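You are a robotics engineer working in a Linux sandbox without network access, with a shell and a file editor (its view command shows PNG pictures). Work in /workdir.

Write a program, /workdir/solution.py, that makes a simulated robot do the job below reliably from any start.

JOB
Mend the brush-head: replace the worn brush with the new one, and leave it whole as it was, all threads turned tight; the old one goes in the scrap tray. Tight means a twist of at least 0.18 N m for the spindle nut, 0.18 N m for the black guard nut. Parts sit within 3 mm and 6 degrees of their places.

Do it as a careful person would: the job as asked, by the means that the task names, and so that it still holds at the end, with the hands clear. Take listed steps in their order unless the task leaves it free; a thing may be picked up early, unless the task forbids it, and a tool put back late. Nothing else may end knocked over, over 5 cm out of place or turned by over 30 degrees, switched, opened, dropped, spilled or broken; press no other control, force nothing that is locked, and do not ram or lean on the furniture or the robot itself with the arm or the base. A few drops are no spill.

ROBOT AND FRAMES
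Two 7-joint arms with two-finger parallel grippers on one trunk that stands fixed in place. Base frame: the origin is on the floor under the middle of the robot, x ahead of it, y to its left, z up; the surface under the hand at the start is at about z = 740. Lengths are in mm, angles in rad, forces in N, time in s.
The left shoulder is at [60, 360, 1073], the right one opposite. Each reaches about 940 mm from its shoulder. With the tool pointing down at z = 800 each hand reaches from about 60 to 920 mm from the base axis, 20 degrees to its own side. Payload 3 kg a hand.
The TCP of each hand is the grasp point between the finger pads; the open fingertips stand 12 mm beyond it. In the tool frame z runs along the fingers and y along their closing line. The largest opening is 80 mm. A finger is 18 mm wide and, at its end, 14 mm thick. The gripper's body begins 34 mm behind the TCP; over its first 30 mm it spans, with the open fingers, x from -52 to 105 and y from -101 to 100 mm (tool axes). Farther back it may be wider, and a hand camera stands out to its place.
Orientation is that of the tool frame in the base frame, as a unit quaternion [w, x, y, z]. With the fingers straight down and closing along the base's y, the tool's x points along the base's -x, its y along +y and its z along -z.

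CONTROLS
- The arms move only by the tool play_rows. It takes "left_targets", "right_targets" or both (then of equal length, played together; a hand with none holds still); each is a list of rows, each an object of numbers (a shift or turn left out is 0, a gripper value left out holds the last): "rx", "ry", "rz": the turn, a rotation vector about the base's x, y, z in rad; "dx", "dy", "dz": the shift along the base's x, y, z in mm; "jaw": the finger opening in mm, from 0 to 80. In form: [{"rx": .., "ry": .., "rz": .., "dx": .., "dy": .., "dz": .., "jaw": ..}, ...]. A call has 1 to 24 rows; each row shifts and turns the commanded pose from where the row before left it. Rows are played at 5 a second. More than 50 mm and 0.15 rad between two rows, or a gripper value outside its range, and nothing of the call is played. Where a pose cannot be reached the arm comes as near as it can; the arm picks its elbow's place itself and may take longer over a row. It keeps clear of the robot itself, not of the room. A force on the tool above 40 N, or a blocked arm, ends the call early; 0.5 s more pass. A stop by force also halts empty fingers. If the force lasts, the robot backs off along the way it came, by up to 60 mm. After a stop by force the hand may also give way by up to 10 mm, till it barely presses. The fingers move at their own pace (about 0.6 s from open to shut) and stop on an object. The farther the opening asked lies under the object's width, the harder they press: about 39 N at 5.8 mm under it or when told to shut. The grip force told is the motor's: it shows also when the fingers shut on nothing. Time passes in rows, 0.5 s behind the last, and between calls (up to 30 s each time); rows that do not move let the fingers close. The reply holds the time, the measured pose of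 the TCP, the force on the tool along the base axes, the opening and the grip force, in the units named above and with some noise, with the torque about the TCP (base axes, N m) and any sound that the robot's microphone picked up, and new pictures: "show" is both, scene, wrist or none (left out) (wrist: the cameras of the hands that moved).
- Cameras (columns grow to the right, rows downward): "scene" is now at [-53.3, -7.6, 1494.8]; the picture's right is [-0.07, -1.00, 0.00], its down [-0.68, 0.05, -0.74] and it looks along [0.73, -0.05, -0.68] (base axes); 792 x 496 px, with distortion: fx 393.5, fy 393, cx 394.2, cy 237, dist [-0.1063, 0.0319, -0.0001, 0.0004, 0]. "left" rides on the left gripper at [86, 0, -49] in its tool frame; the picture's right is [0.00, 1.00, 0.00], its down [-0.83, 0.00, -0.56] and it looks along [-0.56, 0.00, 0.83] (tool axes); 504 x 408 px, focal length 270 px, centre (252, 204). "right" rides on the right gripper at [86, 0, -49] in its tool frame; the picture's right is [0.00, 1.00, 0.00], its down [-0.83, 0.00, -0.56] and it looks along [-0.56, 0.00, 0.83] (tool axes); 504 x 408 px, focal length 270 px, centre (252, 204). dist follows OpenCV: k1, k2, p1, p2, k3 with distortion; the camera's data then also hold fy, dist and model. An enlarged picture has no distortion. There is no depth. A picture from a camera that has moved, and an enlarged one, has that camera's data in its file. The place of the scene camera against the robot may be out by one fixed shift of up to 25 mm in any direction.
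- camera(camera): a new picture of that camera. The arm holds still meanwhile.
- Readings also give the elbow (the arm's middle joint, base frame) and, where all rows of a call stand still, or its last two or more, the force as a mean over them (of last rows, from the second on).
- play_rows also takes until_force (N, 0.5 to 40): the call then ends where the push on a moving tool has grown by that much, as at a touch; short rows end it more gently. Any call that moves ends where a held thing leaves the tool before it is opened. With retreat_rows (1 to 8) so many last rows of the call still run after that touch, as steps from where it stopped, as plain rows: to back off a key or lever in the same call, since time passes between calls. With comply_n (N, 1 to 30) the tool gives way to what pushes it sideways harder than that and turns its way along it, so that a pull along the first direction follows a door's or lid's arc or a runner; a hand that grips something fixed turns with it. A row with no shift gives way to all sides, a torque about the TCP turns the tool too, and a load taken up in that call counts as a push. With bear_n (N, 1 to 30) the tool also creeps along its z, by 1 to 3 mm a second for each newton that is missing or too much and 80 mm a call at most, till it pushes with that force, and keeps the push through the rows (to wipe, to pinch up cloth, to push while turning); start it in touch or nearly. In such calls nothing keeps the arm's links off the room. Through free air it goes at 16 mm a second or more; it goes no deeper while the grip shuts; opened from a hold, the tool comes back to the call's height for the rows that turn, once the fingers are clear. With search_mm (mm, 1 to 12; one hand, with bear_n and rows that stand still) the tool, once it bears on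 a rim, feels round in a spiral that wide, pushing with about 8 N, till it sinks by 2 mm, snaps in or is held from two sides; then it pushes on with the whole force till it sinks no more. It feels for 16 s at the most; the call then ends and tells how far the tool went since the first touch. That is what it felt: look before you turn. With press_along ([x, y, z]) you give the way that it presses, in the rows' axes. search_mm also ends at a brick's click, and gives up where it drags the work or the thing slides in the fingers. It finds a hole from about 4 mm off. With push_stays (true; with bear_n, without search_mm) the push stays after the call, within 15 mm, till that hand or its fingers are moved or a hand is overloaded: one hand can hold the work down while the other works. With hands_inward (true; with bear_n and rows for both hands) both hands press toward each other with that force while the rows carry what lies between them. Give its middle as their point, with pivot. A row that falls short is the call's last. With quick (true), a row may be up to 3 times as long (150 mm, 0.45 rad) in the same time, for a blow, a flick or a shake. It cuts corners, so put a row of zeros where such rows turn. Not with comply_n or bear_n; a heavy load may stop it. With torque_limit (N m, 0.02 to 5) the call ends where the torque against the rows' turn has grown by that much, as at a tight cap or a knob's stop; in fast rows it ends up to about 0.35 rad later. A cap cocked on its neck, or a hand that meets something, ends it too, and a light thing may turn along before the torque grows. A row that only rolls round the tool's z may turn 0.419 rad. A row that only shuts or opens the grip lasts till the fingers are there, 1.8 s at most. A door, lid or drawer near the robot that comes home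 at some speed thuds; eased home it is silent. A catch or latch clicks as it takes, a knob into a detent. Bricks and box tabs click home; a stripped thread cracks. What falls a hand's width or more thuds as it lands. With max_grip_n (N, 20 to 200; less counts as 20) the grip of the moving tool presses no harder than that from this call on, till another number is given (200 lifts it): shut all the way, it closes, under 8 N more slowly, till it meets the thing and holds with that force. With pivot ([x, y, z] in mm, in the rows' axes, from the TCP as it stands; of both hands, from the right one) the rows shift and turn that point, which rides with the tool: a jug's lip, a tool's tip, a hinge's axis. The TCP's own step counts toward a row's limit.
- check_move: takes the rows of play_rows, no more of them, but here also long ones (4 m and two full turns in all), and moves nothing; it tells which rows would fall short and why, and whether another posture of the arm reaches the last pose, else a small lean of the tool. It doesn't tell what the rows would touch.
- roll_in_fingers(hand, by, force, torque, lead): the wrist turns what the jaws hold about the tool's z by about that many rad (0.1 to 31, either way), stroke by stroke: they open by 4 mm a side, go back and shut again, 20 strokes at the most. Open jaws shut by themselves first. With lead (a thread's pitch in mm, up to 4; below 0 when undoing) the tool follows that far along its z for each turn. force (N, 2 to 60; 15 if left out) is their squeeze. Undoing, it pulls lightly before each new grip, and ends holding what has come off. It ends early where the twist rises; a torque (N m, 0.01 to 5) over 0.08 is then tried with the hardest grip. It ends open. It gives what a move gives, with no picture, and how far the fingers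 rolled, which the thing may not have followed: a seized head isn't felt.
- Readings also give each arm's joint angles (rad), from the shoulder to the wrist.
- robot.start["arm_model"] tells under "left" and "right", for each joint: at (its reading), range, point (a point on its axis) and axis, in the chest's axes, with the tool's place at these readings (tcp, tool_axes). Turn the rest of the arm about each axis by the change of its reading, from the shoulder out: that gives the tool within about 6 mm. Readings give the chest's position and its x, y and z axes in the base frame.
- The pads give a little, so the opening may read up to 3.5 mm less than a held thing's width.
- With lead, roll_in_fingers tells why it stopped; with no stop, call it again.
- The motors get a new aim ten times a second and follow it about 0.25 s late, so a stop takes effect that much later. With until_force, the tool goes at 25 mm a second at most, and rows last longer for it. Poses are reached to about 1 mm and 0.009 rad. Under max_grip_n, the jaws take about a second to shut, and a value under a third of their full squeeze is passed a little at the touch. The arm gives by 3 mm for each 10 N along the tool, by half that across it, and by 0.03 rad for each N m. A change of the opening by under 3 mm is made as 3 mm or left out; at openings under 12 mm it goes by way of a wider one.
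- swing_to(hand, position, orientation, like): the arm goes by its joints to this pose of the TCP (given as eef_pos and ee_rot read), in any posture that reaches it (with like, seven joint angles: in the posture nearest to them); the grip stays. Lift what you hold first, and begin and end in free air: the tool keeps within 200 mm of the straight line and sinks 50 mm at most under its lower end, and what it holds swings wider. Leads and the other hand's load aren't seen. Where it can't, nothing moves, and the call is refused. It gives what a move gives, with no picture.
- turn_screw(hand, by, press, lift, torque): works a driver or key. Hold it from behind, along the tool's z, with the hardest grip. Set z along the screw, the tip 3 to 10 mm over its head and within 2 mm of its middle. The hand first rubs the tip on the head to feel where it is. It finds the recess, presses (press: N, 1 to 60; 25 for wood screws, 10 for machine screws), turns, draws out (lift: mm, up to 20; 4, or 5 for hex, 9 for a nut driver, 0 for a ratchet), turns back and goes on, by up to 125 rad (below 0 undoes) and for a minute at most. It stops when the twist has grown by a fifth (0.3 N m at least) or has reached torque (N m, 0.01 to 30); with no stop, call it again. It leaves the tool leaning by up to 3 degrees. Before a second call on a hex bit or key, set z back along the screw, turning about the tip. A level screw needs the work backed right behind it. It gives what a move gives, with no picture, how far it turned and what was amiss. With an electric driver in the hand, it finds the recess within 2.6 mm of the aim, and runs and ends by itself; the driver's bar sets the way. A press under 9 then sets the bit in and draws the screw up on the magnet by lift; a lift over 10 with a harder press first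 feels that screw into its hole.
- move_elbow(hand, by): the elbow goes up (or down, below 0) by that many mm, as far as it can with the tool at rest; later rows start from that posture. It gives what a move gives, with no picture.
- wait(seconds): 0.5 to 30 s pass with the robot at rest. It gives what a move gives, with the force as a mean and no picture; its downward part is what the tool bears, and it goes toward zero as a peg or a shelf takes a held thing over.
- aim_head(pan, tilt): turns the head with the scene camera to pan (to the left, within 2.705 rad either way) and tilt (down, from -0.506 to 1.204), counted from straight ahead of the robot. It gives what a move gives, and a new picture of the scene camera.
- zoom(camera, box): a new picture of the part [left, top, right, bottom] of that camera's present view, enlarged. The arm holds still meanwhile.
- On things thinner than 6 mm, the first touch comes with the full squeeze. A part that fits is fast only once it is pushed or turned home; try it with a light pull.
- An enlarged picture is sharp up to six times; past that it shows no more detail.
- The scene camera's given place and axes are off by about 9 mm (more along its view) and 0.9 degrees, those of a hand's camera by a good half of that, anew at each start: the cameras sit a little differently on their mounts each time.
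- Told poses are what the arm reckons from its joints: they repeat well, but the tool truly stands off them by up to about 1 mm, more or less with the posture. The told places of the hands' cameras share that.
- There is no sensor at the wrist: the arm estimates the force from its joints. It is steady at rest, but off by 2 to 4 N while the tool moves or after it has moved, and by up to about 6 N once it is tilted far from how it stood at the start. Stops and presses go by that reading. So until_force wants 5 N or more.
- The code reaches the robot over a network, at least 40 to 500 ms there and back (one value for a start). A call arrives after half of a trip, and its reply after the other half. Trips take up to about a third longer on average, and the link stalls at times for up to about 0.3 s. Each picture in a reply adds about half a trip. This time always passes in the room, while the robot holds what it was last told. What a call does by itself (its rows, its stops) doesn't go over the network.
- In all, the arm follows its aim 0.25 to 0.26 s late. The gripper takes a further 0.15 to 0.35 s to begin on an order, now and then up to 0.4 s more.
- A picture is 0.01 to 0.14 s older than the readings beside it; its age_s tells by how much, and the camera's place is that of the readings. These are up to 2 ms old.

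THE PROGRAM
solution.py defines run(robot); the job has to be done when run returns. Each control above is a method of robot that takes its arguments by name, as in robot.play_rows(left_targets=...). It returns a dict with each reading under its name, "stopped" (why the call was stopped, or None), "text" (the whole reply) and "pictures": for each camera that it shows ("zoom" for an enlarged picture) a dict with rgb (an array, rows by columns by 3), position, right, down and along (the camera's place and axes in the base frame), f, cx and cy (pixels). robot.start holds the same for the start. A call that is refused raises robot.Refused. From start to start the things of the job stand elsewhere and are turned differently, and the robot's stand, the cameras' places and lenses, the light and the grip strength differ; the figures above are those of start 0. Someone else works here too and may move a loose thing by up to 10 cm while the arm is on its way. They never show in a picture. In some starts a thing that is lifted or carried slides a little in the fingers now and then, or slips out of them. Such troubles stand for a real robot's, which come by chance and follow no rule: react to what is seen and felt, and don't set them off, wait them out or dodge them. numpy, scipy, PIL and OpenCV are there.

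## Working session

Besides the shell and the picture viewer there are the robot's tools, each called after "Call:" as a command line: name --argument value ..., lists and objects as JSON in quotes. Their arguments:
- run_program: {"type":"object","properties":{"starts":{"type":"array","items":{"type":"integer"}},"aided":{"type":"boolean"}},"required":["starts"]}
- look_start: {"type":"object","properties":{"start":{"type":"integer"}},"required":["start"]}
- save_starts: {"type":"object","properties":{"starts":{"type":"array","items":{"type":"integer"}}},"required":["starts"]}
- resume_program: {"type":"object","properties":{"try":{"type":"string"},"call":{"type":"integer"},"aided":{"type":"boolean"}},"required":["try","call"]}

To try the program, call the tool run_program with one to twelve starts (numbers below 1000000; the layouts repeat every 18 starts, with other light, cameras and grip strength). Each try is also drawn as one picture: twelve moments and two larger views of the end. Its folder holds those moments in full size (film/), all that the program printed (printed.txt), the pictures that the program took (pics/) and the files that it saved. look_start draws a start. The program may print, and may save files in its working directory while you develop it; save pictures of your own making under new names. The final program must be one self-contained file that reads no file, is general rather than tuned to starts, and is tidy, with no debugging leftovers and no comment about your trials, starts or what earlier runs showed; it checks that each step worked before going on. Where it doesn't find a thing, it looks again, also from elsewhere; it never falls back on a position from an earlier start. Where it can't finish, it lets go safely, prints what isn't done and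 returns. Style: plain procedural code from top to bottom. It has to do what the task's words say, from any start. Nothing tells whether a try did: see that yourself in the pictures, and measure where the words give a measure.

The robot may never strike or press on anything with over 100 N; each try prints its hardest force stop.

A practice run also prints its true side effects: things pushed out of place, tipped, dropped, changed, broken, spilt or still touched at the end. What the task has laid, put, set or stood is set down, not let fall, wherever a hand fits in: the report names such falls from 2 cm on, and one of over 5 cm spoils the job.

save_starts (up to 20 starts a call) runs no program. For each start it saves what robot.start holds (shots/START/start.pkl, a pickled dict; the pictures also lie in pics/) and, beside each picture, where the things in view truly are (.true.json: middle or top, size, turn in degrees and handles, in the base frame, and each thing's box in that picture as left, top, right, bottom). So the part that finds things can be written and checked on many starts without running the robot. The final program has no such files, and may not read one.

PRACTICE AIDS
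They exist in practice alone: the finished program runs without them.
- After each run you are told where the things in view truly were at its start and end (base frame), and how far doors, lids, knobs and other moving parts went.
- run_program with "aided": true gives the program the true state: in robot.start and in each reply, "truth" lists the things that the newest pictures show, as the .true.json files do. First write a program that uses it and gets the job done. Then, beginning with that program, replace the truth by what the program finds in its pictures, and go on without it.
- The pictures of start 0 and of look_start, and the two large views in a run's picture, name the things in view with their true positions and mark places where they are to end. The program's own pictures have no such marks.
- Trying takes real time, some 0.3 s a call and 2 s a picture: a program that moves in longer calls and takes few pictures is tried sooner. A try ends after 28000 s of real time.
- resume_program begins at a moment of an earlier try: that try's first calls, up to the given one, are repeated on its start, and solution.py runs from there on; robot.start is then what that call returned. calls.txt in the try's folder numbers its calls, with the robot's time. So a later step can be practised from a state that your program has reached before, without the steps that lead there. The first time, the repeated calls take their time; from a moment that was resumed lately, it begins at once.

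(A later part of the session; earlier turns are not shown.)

```bash
cd /workdir; ls; ls dev runs; cat dev/lib0.py
```

```text
dev
pics
runs
shots
solution.py
start0
dev:
c1.py
c2.py
geo.py
lib0.py
mont.py
t1.py
vis0.py

runs:
002_start2
003_start2
004_start2
005_start2
006_start2
007_start2
008_start2
009_start2
010_start2
011_start2
import numpy as np, pickle, time
from PIL import Image
from scipy.spatial.transform import Rotation as Rot
np.set_printoptions(suppress=True,precision=4,linewidth=200)
R0=np.diag([-1.,1,-1])
rad=np.radians
def RR(yaw,lean): return Rot.from_euler('ZY',[yaw,lean]).as_matrix()@R0
class S: pass
def pose(r,h):
    q=r[h+'_ee_rot']; return np.array(r[h+'_eef_pos'],float),Rot.from_quat([q[1],q[2],q[3],q[0]]).as_matrix()
def yawof(R): return np.arctan2(-R[0,1],R[1,1])
def sync(h):
    p,R=pose(S.r,h); S.p[h]=p; y=yawof(R)
    q=S.r[h+'_joint angles']; guess=(0.5-q[6])*(1 if h=='right' else -1)
    y+=2*np.pi*round((guess-y)/2/np.pi)
    S.yaw[h]=y; S.R[h]=R; S.lean[h]=np.arctan2(R[2,0],-R[2,2])
def init(robot):
    S.robot=robot; S.r=robot.start if 'right_eef_pos' in robot.start else robot.wait(seconds=.5); S.p={}; S.yaw={}; S.lean={}; S.R={}
    for h in ('left','right'): sync(h)
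def brief(tag,h):
    r=S.r; p,R=pose(r,h)
    extra=[l for l in r['text'].split('\n') if not l.startswith(('left','right','chest','head pan','time_s','stop'))]
    print(f"{tag}: t={r['time_s']} p={p} e={np.round(p-S.p[h],1)} yaw={np.degrees(yawof(R)):.0f} eR={np.round(Rot.from_matrix(R@S.R[h].T).as_rotvec()*1000)} F={r[h+'_ft_force']} Tz={r[h+'_wrist_torque'][2]} w={r[h+'_width']} g={r[h+'_finger_force']:.0f} j7={r[h+'_joint angles'][6]:.1f} {(r['stopped'] or '')[:75]} {extra or ''}".replace(', ',' '))
def plan(h,p=None,yaw=None,lean=None,step=45,astep=.14,jaw=None):
    p0,y0,l0=S.p[h],S.yaw[h],S.lean[h]
    p=p0 if p is None else np.array(p,float); yaw=y0 if yaw is None else yaw; lean=l0 if lean is None else lean
    n=int(max(1,np.ceil(np.linalg.norm(p-p0)/step),np.ceil(np.hypot(yaw-y0,lean-l0)/astep)))
    rows=[]
    for i in range(n):
        b=(i+1)/n
        R=RR(y0+(yaw-y0)*b,l0+(lean-l0)*b)
        w=Rot.from_matrix(R@S.R[h].T).as_rotvec(); S.R[h]=R
        row=dict(zip(('dx','dy','dz','rx','ry','rz'),map(float,np.round(np.r_[(p-p0)/n,w],6))))
        if jaw is not None: row['jaw']=jaw
        rows.append(row)
    S.p[h],S.yaw[h],S.lean[h]=p,yaw,lean
    return rows
def play(h,rows,tag='',**kw):
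    for i in range(0,len(rows),24):
        S.r=S.robot.play_rows(**{h+'_targets':rows[i:i+24]},**kw)
        if S.r['stopped']: break
    p,R=pose(S.r,h); off=np.linalg.norm(p-S.p[h])>8 or Rot.from_matrix(R@S.R[h].T).magnitude()>.06
    if tag is not None or S.r['stopped'] or off: brief(tag,h)
    if S.r['stopped'] or off: sync(h)
    return S.r
def go(h,p=None,yaw=None,lean=None,step=45,astep=.14,jaw=None,tag='go',**kw):
    return play(h,plan(h,p,yaw,lean,step,astep,jaw),tag,**kw)
def free(h): S.p[h]=pose(S.r,h)[0]
def jaw(h,w,tag='jaw',**kw): return play(h,[{'jaw':w}],tag,**kw)
def snap(cam,name,box=None):
    name=name.replace(' ','_')
    r=S.robot.camera(camera=cam) if box is None else S.robot.zoom(camera=cam,box=box)
    p=r['pictures'][cam if box is None else 'zoom']
    Image.fromarray(p['rgb']).save(name+'.png')
    pickle.dump(r,open(name+'.pkl','wb'))
    return r
def tr(r,name): return [t for t in r['truth'] if t['name']==name]
def show(r,name): print('   TRUE',name,[(t.get('centre'),t['yaw'],t.get('tilt')) for t in tr(r,name)])
def frame(c,psi):
    S.c=np.array(c[:2],float); S.psi=psi
def W(u,v,z): 
    return np.array([S.c[0]+v*np.cos(S.psi)+u*np.sin(S.psi),S.c[1]+v*np.sin(S.psi)-u*np.cos(S.psi),z])
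def up(h,dz): return S.p[h]+[0,0,dz]
def undo(h,p,pitch,turns,wide,name):
    y0,y1=rad(-60),rad(210)
    go(h,p+[0,0,30],S.psi,0,jaw=wide,tag=None); free(h)
    go(h,p+[0,0,12],y0,astep=.14,tag=None); free(h)
    go(h,p,step=10,tag='down')
    n=int(np.ceil(turns/.75))
    for k in range(n+3):
        jaw(h,0,max_grip_n=40,tag=None if k else 'grip')
        if k==0:
            for j in range(4):
                go(h,None,S.yaw[h]+.04,tag='break'); show(S.r,name)
        go(h,None,y1,astep=.41,tag='turn')
        S.p[h]=S.p[h]
        if k>=n-3:
            z=pose(S.r,h)[0][2]
            go(h,up(h,3),tag='pull')
            if pose(S.r,h)[0][2]-z>2.3: break
            go(h,up(h,-3),tag=None)
        play(h,[{'jaw':wide}]+plan(h,up(h,8))+plan(h,None,y0,astep=.41)+plan(h,up(h,-8+pitch*.75)),None)
    show(S.r,name)

def park(h,p,yaw,wide,top=935):
    go(h,[*S.p[h][:2],top],step=15,tag=None)
    go(h,[p[0],p[1],top],yaw,tag=None); free(h)
    go(h,p+[0,0,8],tag=None)
    go(h,p+[0,0,-5],step=3,until_force=6,tag='setdown')
    jaw(h,wide,tag=None)
    go(h,up(h,45),tag=None)
```

```bash
cd /workdir; cat dev/vis0.py; cat dev/c1.py; cat dev/t1.py; cat dev/mont.py
```

```text
import numpy as np, cv2, pickle
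from scipy.spatial.transform import Rotation as Rot
from scipy.optimize import least_squares
np.set_printoptions(suppress=True,precision=3,linewidth=200)
MOUNT=np.array([86.,0,-49])
def load(f):
    r=pickle.load(open(f,'rb')); return list(r['pictures'].values())[0]
def cam(pic,d=np.zeros(6)):
    A=np.column_stack([pic['right'],pic['down'],pic['along']])
    u,_,vt=np.linalg.svd(A); A=u@vt
    return dict(pic,C=pic['position']+A@d[:3],A=A@Rot.from_rotvec(d[3:6]).as_matrix(),f=pic['f']*(1+(d[6] if len(d)>6 else 0)))
def proj(c,P):
    q=(np.asarray(P,float)-c['C'])@c['A']
    return np.stack([c['cx']+c['f']*q[...,0]/q[...,2],c['cy']+c['f']*q[...,1]/q[...,2]],-1)
def back(c,px,z):
    d=c['A']@[(px[0]-c['cx'])/c['f'],(px[1]-c['cy'])/c['f'],1]
    return c['C']+d*(z-c['C'][2])/d[2]
def rect(c,P,half,res):
    n=int(round(half/res)); g=np.arange(-n,n+1)*res
    X,Y=np.meshgrid(g+P[0],g+P[1])
    px=proj(c,np.stack([X,Y,np.full_like(X,P[2])],-1)).astype(np.float32)
    return cv2.remap(c['rgb'].astype(np.float32),px[...,0],px[...,1],cv2.INTER_CUBIC,borderMode=cv2.BORDER_REPLICATE)
def ringscore(c,P,rings,reach,res):
    tot=0
    for r,dz,wt in rings:
        m=int(np.ceil(r/res))+3; n=int(round(reach/res))
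        im=np.log(np.maximum(rect(c,P+[0,0,dz],(n+m)*res,res),0)+15)
        im=cv2.GaussianBlur(im,(0,0),1.0)
        gx=cv2.Sobel(im,-1,1,0)/8; gy=cv2.Sobel(im,-1,0,1)/8
        a=(gx*gx-gy*gy).mean(2); b=(2*gx*gy).mean(2); g=np.sqrt((gx*gx+gy*gy).mean(2))
        s=1/(g*(g+.04)+1e-9)
        k=np.arange(-m,m+1); X,Y=np.meshgrid(k,k); t=np.arctan2(Y,X)
        K=np.exp(-.5*((np.hypot(X,Y)-r/res)/.8)**2); K/=K.sum()
        sc=cv2.filter2D(a*s,-1,K*np.cos(2*t))+cv2.filter2D(b*s,-1,K*np.sin(2*t))
        tot=tot+wt*sc[m:-m,m:-m]
    return tot/sum(w for _,_,w in rings)
def peak(sc,P,res):
    j,i=np.unravel_index(sc.argmax(),sc.shape); n=sc.shape[0]//2
    o=np.array([i,j],float)
    if 0<i<2*n and 0<j<2*n:
        for k,v in enumerate((sc[j,i-1:i+2],sc[j-1:j+2,i])): o[k]+=.5*(v[0]-v[2])/(v[0]-2*v[1]+v[2])
    return P+np.r_[(o-n)*res,0],sc.max()
def find(c,P,rings,reach,res):
    P=np.array(P,float); return peak(ringscore(c,P,rings,reach,res),P,res)
import sys; sys.path.insert(0,'dev')
from vis0 import *
from PIL import Image
psi=np.radians(1)
def W(u,v,z): return np.array([626+v*np.cos(psi)+u*np.sin(psi),10+v*np.sin(psi)-u*np.cos(psi),z])
pics=[load(f'runs/006_start2/c{i}.pkl') for i in range(6)]
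feats=[W(78,0,904),W(-78,0,904)]+[W(u,v,783) for u in(-91,91) for v in (-41,41)]
rows=[];obs=[]
for i,p in enumerate(pics):
    c=cam(p); row=[]
    for k,F in enumerate(feats):
        Q,s=find(c,F,[(3.2,0,1),(13.7,0,1),(14,-14,.5)] if k<2 else [(3.8,0,1)],12,.5)
        if k<2: Q,s=find(c,Q,[(3.2,0,1)],2,.25)
        im=rect(c,Q,20,.25).clip(0,255); im=(255*(im/255)**.6).astype(np.uint8).copy(); cv2.circle(im,(80,80),1,(0,255,0)); cv2.putText(im,'%.2f'%s,(2,12),0,.4,(255,255,0)); row.append(im)
        px=proj(c,Q)
        if s>.35 and 5<px[0]<499 and 5<px[1]<403: obs.append((i,k,px))
    rows.append(np.hstack(row))
Image.fromarray(np.vstack(rows)).save('/tmp/a.png')
pickle.dump(obs,open('/tmp/obs.pkl','wb'))
def res(x):
    return np.concatenate([proj(cam(pics[i],x[:6]*[1,1,1,.01,.01,.01]),feats[k]+x[6+3*k:9+3*k])-px for i,k,px in obs]+[x*.01])
s=least_squares(res,np.zeros(24),loss='soft_l1',f_scale=.5)
print(s.x[:6]); print(s.x[6:].reshape(-1,3))
for o,r in zip(obs,s.fun[:-24].reshape(-1,2)): print(o[:2],r,end='; ')
def ramp(h,name,n,d):
    out=[]
    for k in range(n):
        go(h,None,S.yaw[h]-d,tag=None); a=S.r[h+'_wrist_torque'][2]
        near=min(tr(S.r,name),key=lambda t:np.linalg.norm(np.array(t['centre'])-S.p[h]),default={'yaw':None})
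        out.append((round(np.degrees(yawof(pose(S.r,h)[1]))),a,near['yaw'],*[l for l in S.r['text'].split('\n') if 'sound' in l or 'crack' in l]))
    print(out, [t['yaw'] for t in tr(S.r,'polisher gearbox')])
def run(robot):
    init(robot); h='right'
    frame([626,10.3],rad(1))
    jaw(h,40,tag=None); go(h,W(0,0,879),rad(150),astep=.41,tag=None); jaw(h,0,max_grip_n=20)
    ramp(h,'spindle nut',6,.1)
    jaw(h,40,tag=None); jaw(h,0,max_grip_n=200)
    ramp(h,'spindle nut',14,.1)
    jaw(h,62,tag=None); go(h,up(h,60),tag=None)
    p=np.array([430,-213,752.5])
    go(h,[p[0],p[1],940],rad(91),tag=None); free(h); go(h,p+[0,0,50],tag=None); free(h); snap(h,'guard_pick'); go(h,p,step=12,tag=None); jaw(h,0)
    go(h,up(h,190),tag=None); go(h,W(0,0,940),tag=None); free(h); go(h,W(0,0,918),tag=None); free(h); snap(h,'guard_over')
    go(h,W(0,0,890),step=4,until_force=6,tag='guard'); jaw(h,62,tag=None); show(S.r,'brush guard'); go(h,up(h,45),tag=None)
    p=np.array([427,-53,753.5])
    go(h,[p[0],p[1],940],rad(90),jaw=40,tag=None); free(h); go(h,p+[0,0,40],tag=None); free(h); go(h,p,step=12,tag=None); jaw(h,0)
    go(h,up(h,190),tag=None); go(h,W(78,0,940),rad(200),tag=None); free(h); go(h,W(78,0,920),tag=None); free(h); snap(h,'nut_over')
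    go(h,W(78,0,903),step=3,until_force=6,tag='touch'); show(S.r,'black guard nut')
    go(h,up(h,-1),tag=None)
    for k in range(12):
        go(h,up(h,-.7),rad(-40),astep=.41,tag='turn' if k<2 else None,torque_limit=.35)
        if S.r['stopped']: break
        play(h,[{'jaw':34}]+plan(h,up(h,8))+plan(h,None,rad(200),astep=.41)+plan(h,up(h,-8))+[{'jaw':0}],None)
    print(k); show(S.r,'black guard nut')
    play(h,[{'jaw':34}]+plan(h,up(h,8))+plan(h,None,rad(200),astep=.41)+plan(h,up(h,-8))+[{'jaw':0}],None)
    ramp(h,'black guard nut',24,.07)
import sys,glob
from PIL import Image, ImageDraw
# usage: mont.py out cols scale files...
out,cols,sc=sys.argv[1],int(sys.argv[2]),float(sys.argv[3]); fs=sys.argv[4:]
ims=[Image.open(f).convert('RGB') for f in fs]
ims=[im.resize((int(im.width*sc),int(im.height*sc)),Image.LANCZOS) if sc!=1 else im for im in ims]
w=max(i.width for i in ims);h=max(i.height for i in ims)
M=Image.new('RGB',(w*cols,h*((len(ims)+cols-1)//cols)))
for k,im in enumerate(ims):
    M.paste(im,(k%cols*w,k//cols*h)); ImageDraw.Draw(M).text((k%cols*w+3,k//cols*h+3),'/'.join(fs[k].split('/')[-1:]),fill=(255,255,0))
M.save(out)
```

View /workdir/start0/pics/000_scene.png

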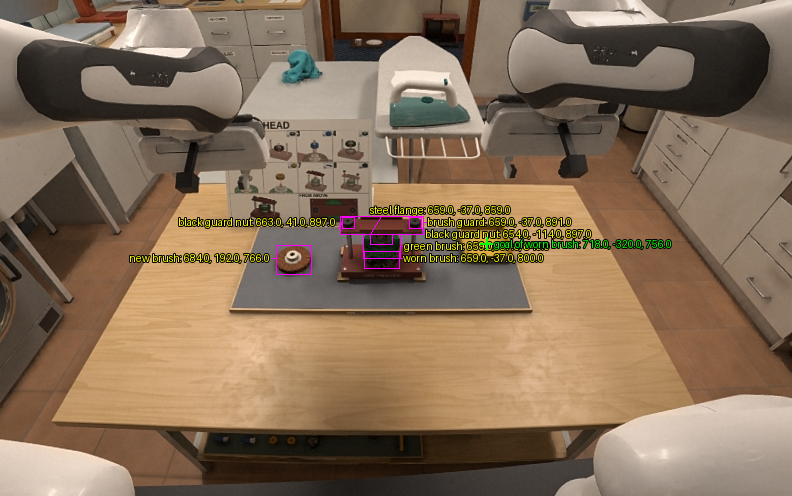

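```bash
cd /workdir; ls runs/006_start2 runs/007_start2 runs/008_start2 runs/011_start2 | head -200; ls shots/0 shots/0/pics; cat shots/0/pics/*scene*.true.json | head -150
```

```text
runs/006_start2:
c0.pkl
c0.png
c1.pkl
c1.png
c2.pkl
c2.png
c3.pkl
c3.png
c4.pkl
c4.png
c5.pkl
c5.png
calls.txt
film
film.png
flange0.pkl
flange0.png
flange0z.pkl
flange0z.png
guard0.pkl
guard0.png
guard1.pkl
guard1.png
guard2.pkl
guard2.png
guard3.pkl
guard3.png
held0.pkl
held0.png
held2.pkl
held2.png
parked0.pkl
parked0.png
parked1.pkl
parked1.png
parked2.pkl
parked2.png
pics
printed.txt
snut0.pkl
snut0.png
solution.py

runs/007_start2:
calls.txt
film
film.png
flange1.pkl
flange1.png
flange2.pkl
flange2.png
flange3.pkl
flange3.png
green0.pkl
green0.png
green1.pkl
green1.png
green2.pkl
green2.png
green2s.pkl
green2s.png
green3.pkl
green3.png
green4.pkl
green4.png
green5.pkl
green5.png
pics
printed.txt
solution.py
spacer0.pkl
spacer0.png
spacer1.pkl
spacer1.png
spacer2.pkl
spacer2.png

runs/008_start2:
blue_spacer_held.pkl
blue_spacer_held.png
blue_spacer_on.pkl
blue_spacer_on.png
blue_spacer_over.pkl
blue_spacer_over.png
blue_spacer_pick.pkl
blue_spacer_pick.png
calls.txt
film
film.png
green_brush_held.pkl
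green_brush_held.png
green_brush_on.pkl
green_brush_on.png
green_brush_over.pkl
green_brush_over.png
green_brush_pick.pkl
green_brush_pick.png
new_brush_held.pkl
new_brush_held.png
new_brush_on.pkl
new_brush_on.png
new_brush_over.pkl
new_brush_over.png
new_brush_pick.pkl
new_brush_pick.png
pics
printed.txt
s1.pkl
s1.png
snut_over.pkl
snut_over.png
solution.py
spacer4.pkl
spacer4.png
spacer5.pkl
spacer5.png
spindle_nut_held.pkl
spindle_nut_held.png
spindle_nut_pick.pkl
spindle_nut_pick.png
steel_flange_held.pkl
steel_flange_held.png
steel_flange_on.pkl
steel_flange_on.png
steel_flange_over.pkl
steel_flange_over.png
steel_flange_pick.pkl
steel_flange_pick.png
worn1.pkl
worn1.png
worn4.pkl
worn4.png
worn5.pkl
worn5.png

runs/011_start2:
calls.txt
film
film.png
guard_over.pkl
guard_over.png
guard_pick.pkl
guard_pick.png
nut_over.pkl
nut_over.png
pics
printed.txt
solution.py
shots/0:
pics
start.pkl

shots/0/pics:
000_left.json
000_left.png
000_left.true.json
000_right.json
000_right.png
000_right.true.json
000_scene.json
000_scene.png
000_scene.true.json
{"time_s": 0.0, "things": [{"name": "new brush", "centre": [684.0, 192.0, 766.0], "size": [88.0, 84.0, 28.0], "yaw": 155.0, "tilt": 0, "foot_top_z": [752.0, 780.0], "box": [276, 245, 311, 274]}, {"name": "green brush", "centre": [659.0, -37.0, 840.0], "size": [88.0, 84.0, 28.0], "yaw": -93.0, "tilt": 0, "foot_top_z": [826.0, 854.0], "box": [363, 234, 400, 258]}, {"name": "steel flange", "centre": [659.0, -37.0, 859.0], "size": [52.0, 49.0, 11.0], "yaw": -93.0, "tilt": 0, "foot_top_z": [854.0, 865.0], "box": [370, 234, 392, 244]}, {"name": "brush guard", "centre": [659.0, -37.0, 891.0], "size": [190.0, 48.0, 14.0], "yaw": -93.0, "tilt": 0, "foot_top_z": [884.0, 898.0], "box": [340, 216, 423, 234]}, {"name": "black guard nut",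 "centre": [663.0, 41.0, 897.0], "size": [28.0, 28.0, 14.0], "yaw": -93.0, "tilt": 0, "foot_top_z": [890.0, 904.0], "box": [342, 217, 354, 228]}, {"name": "black guard nut", "centre": [654.0, -114.0, 897.0], "size": [28.0, 28.0, 14.0], "yaw": -93.0, "tilt": 0, "foot_top_z": [890.0, 904.0], "box": [409, 217, 421, 228]}, {"name": "worn brush", "centre": [659.0, -37.0, 800.0], "size": [88.0, 84.0, 28.0], "yaw": -93.0, "tilt": 0, "foot_top_z": [786.0, 814.0], "box": [364, 251, 399, 268]}, {"name": "scrap tray", "top": [718.0, -320.0, 756.0], "size": [124.0, 124.0], "yaw": -93.0}]}
```

```bash
cd /workdir; python dev/mont.py /tmp/m1.png 4 1 runs/006_start2/{c0,c1,c2,c3,c4,c5,held0,held2,guard0,guard1,guard2,guard3}.png; python dev/mont.py /tmp/m2.png 4 1 runs/008_start2/{new_brush,blue_spacer,green_brush}_{pick,held,over,on}.png;  python dev/mont.py /tmp/m3.png 4 1 runs/008_start2/steel_flange_{pick,held,over,on}.png runs/008_start2/{spindle_nut_pick,spindle_nut_held,snut_over,worn5}.png runs/011_start2/{guard_pick,guard_over,nut_over}.png runs/006_start2/parked1.png
```

```text
(no output)
```

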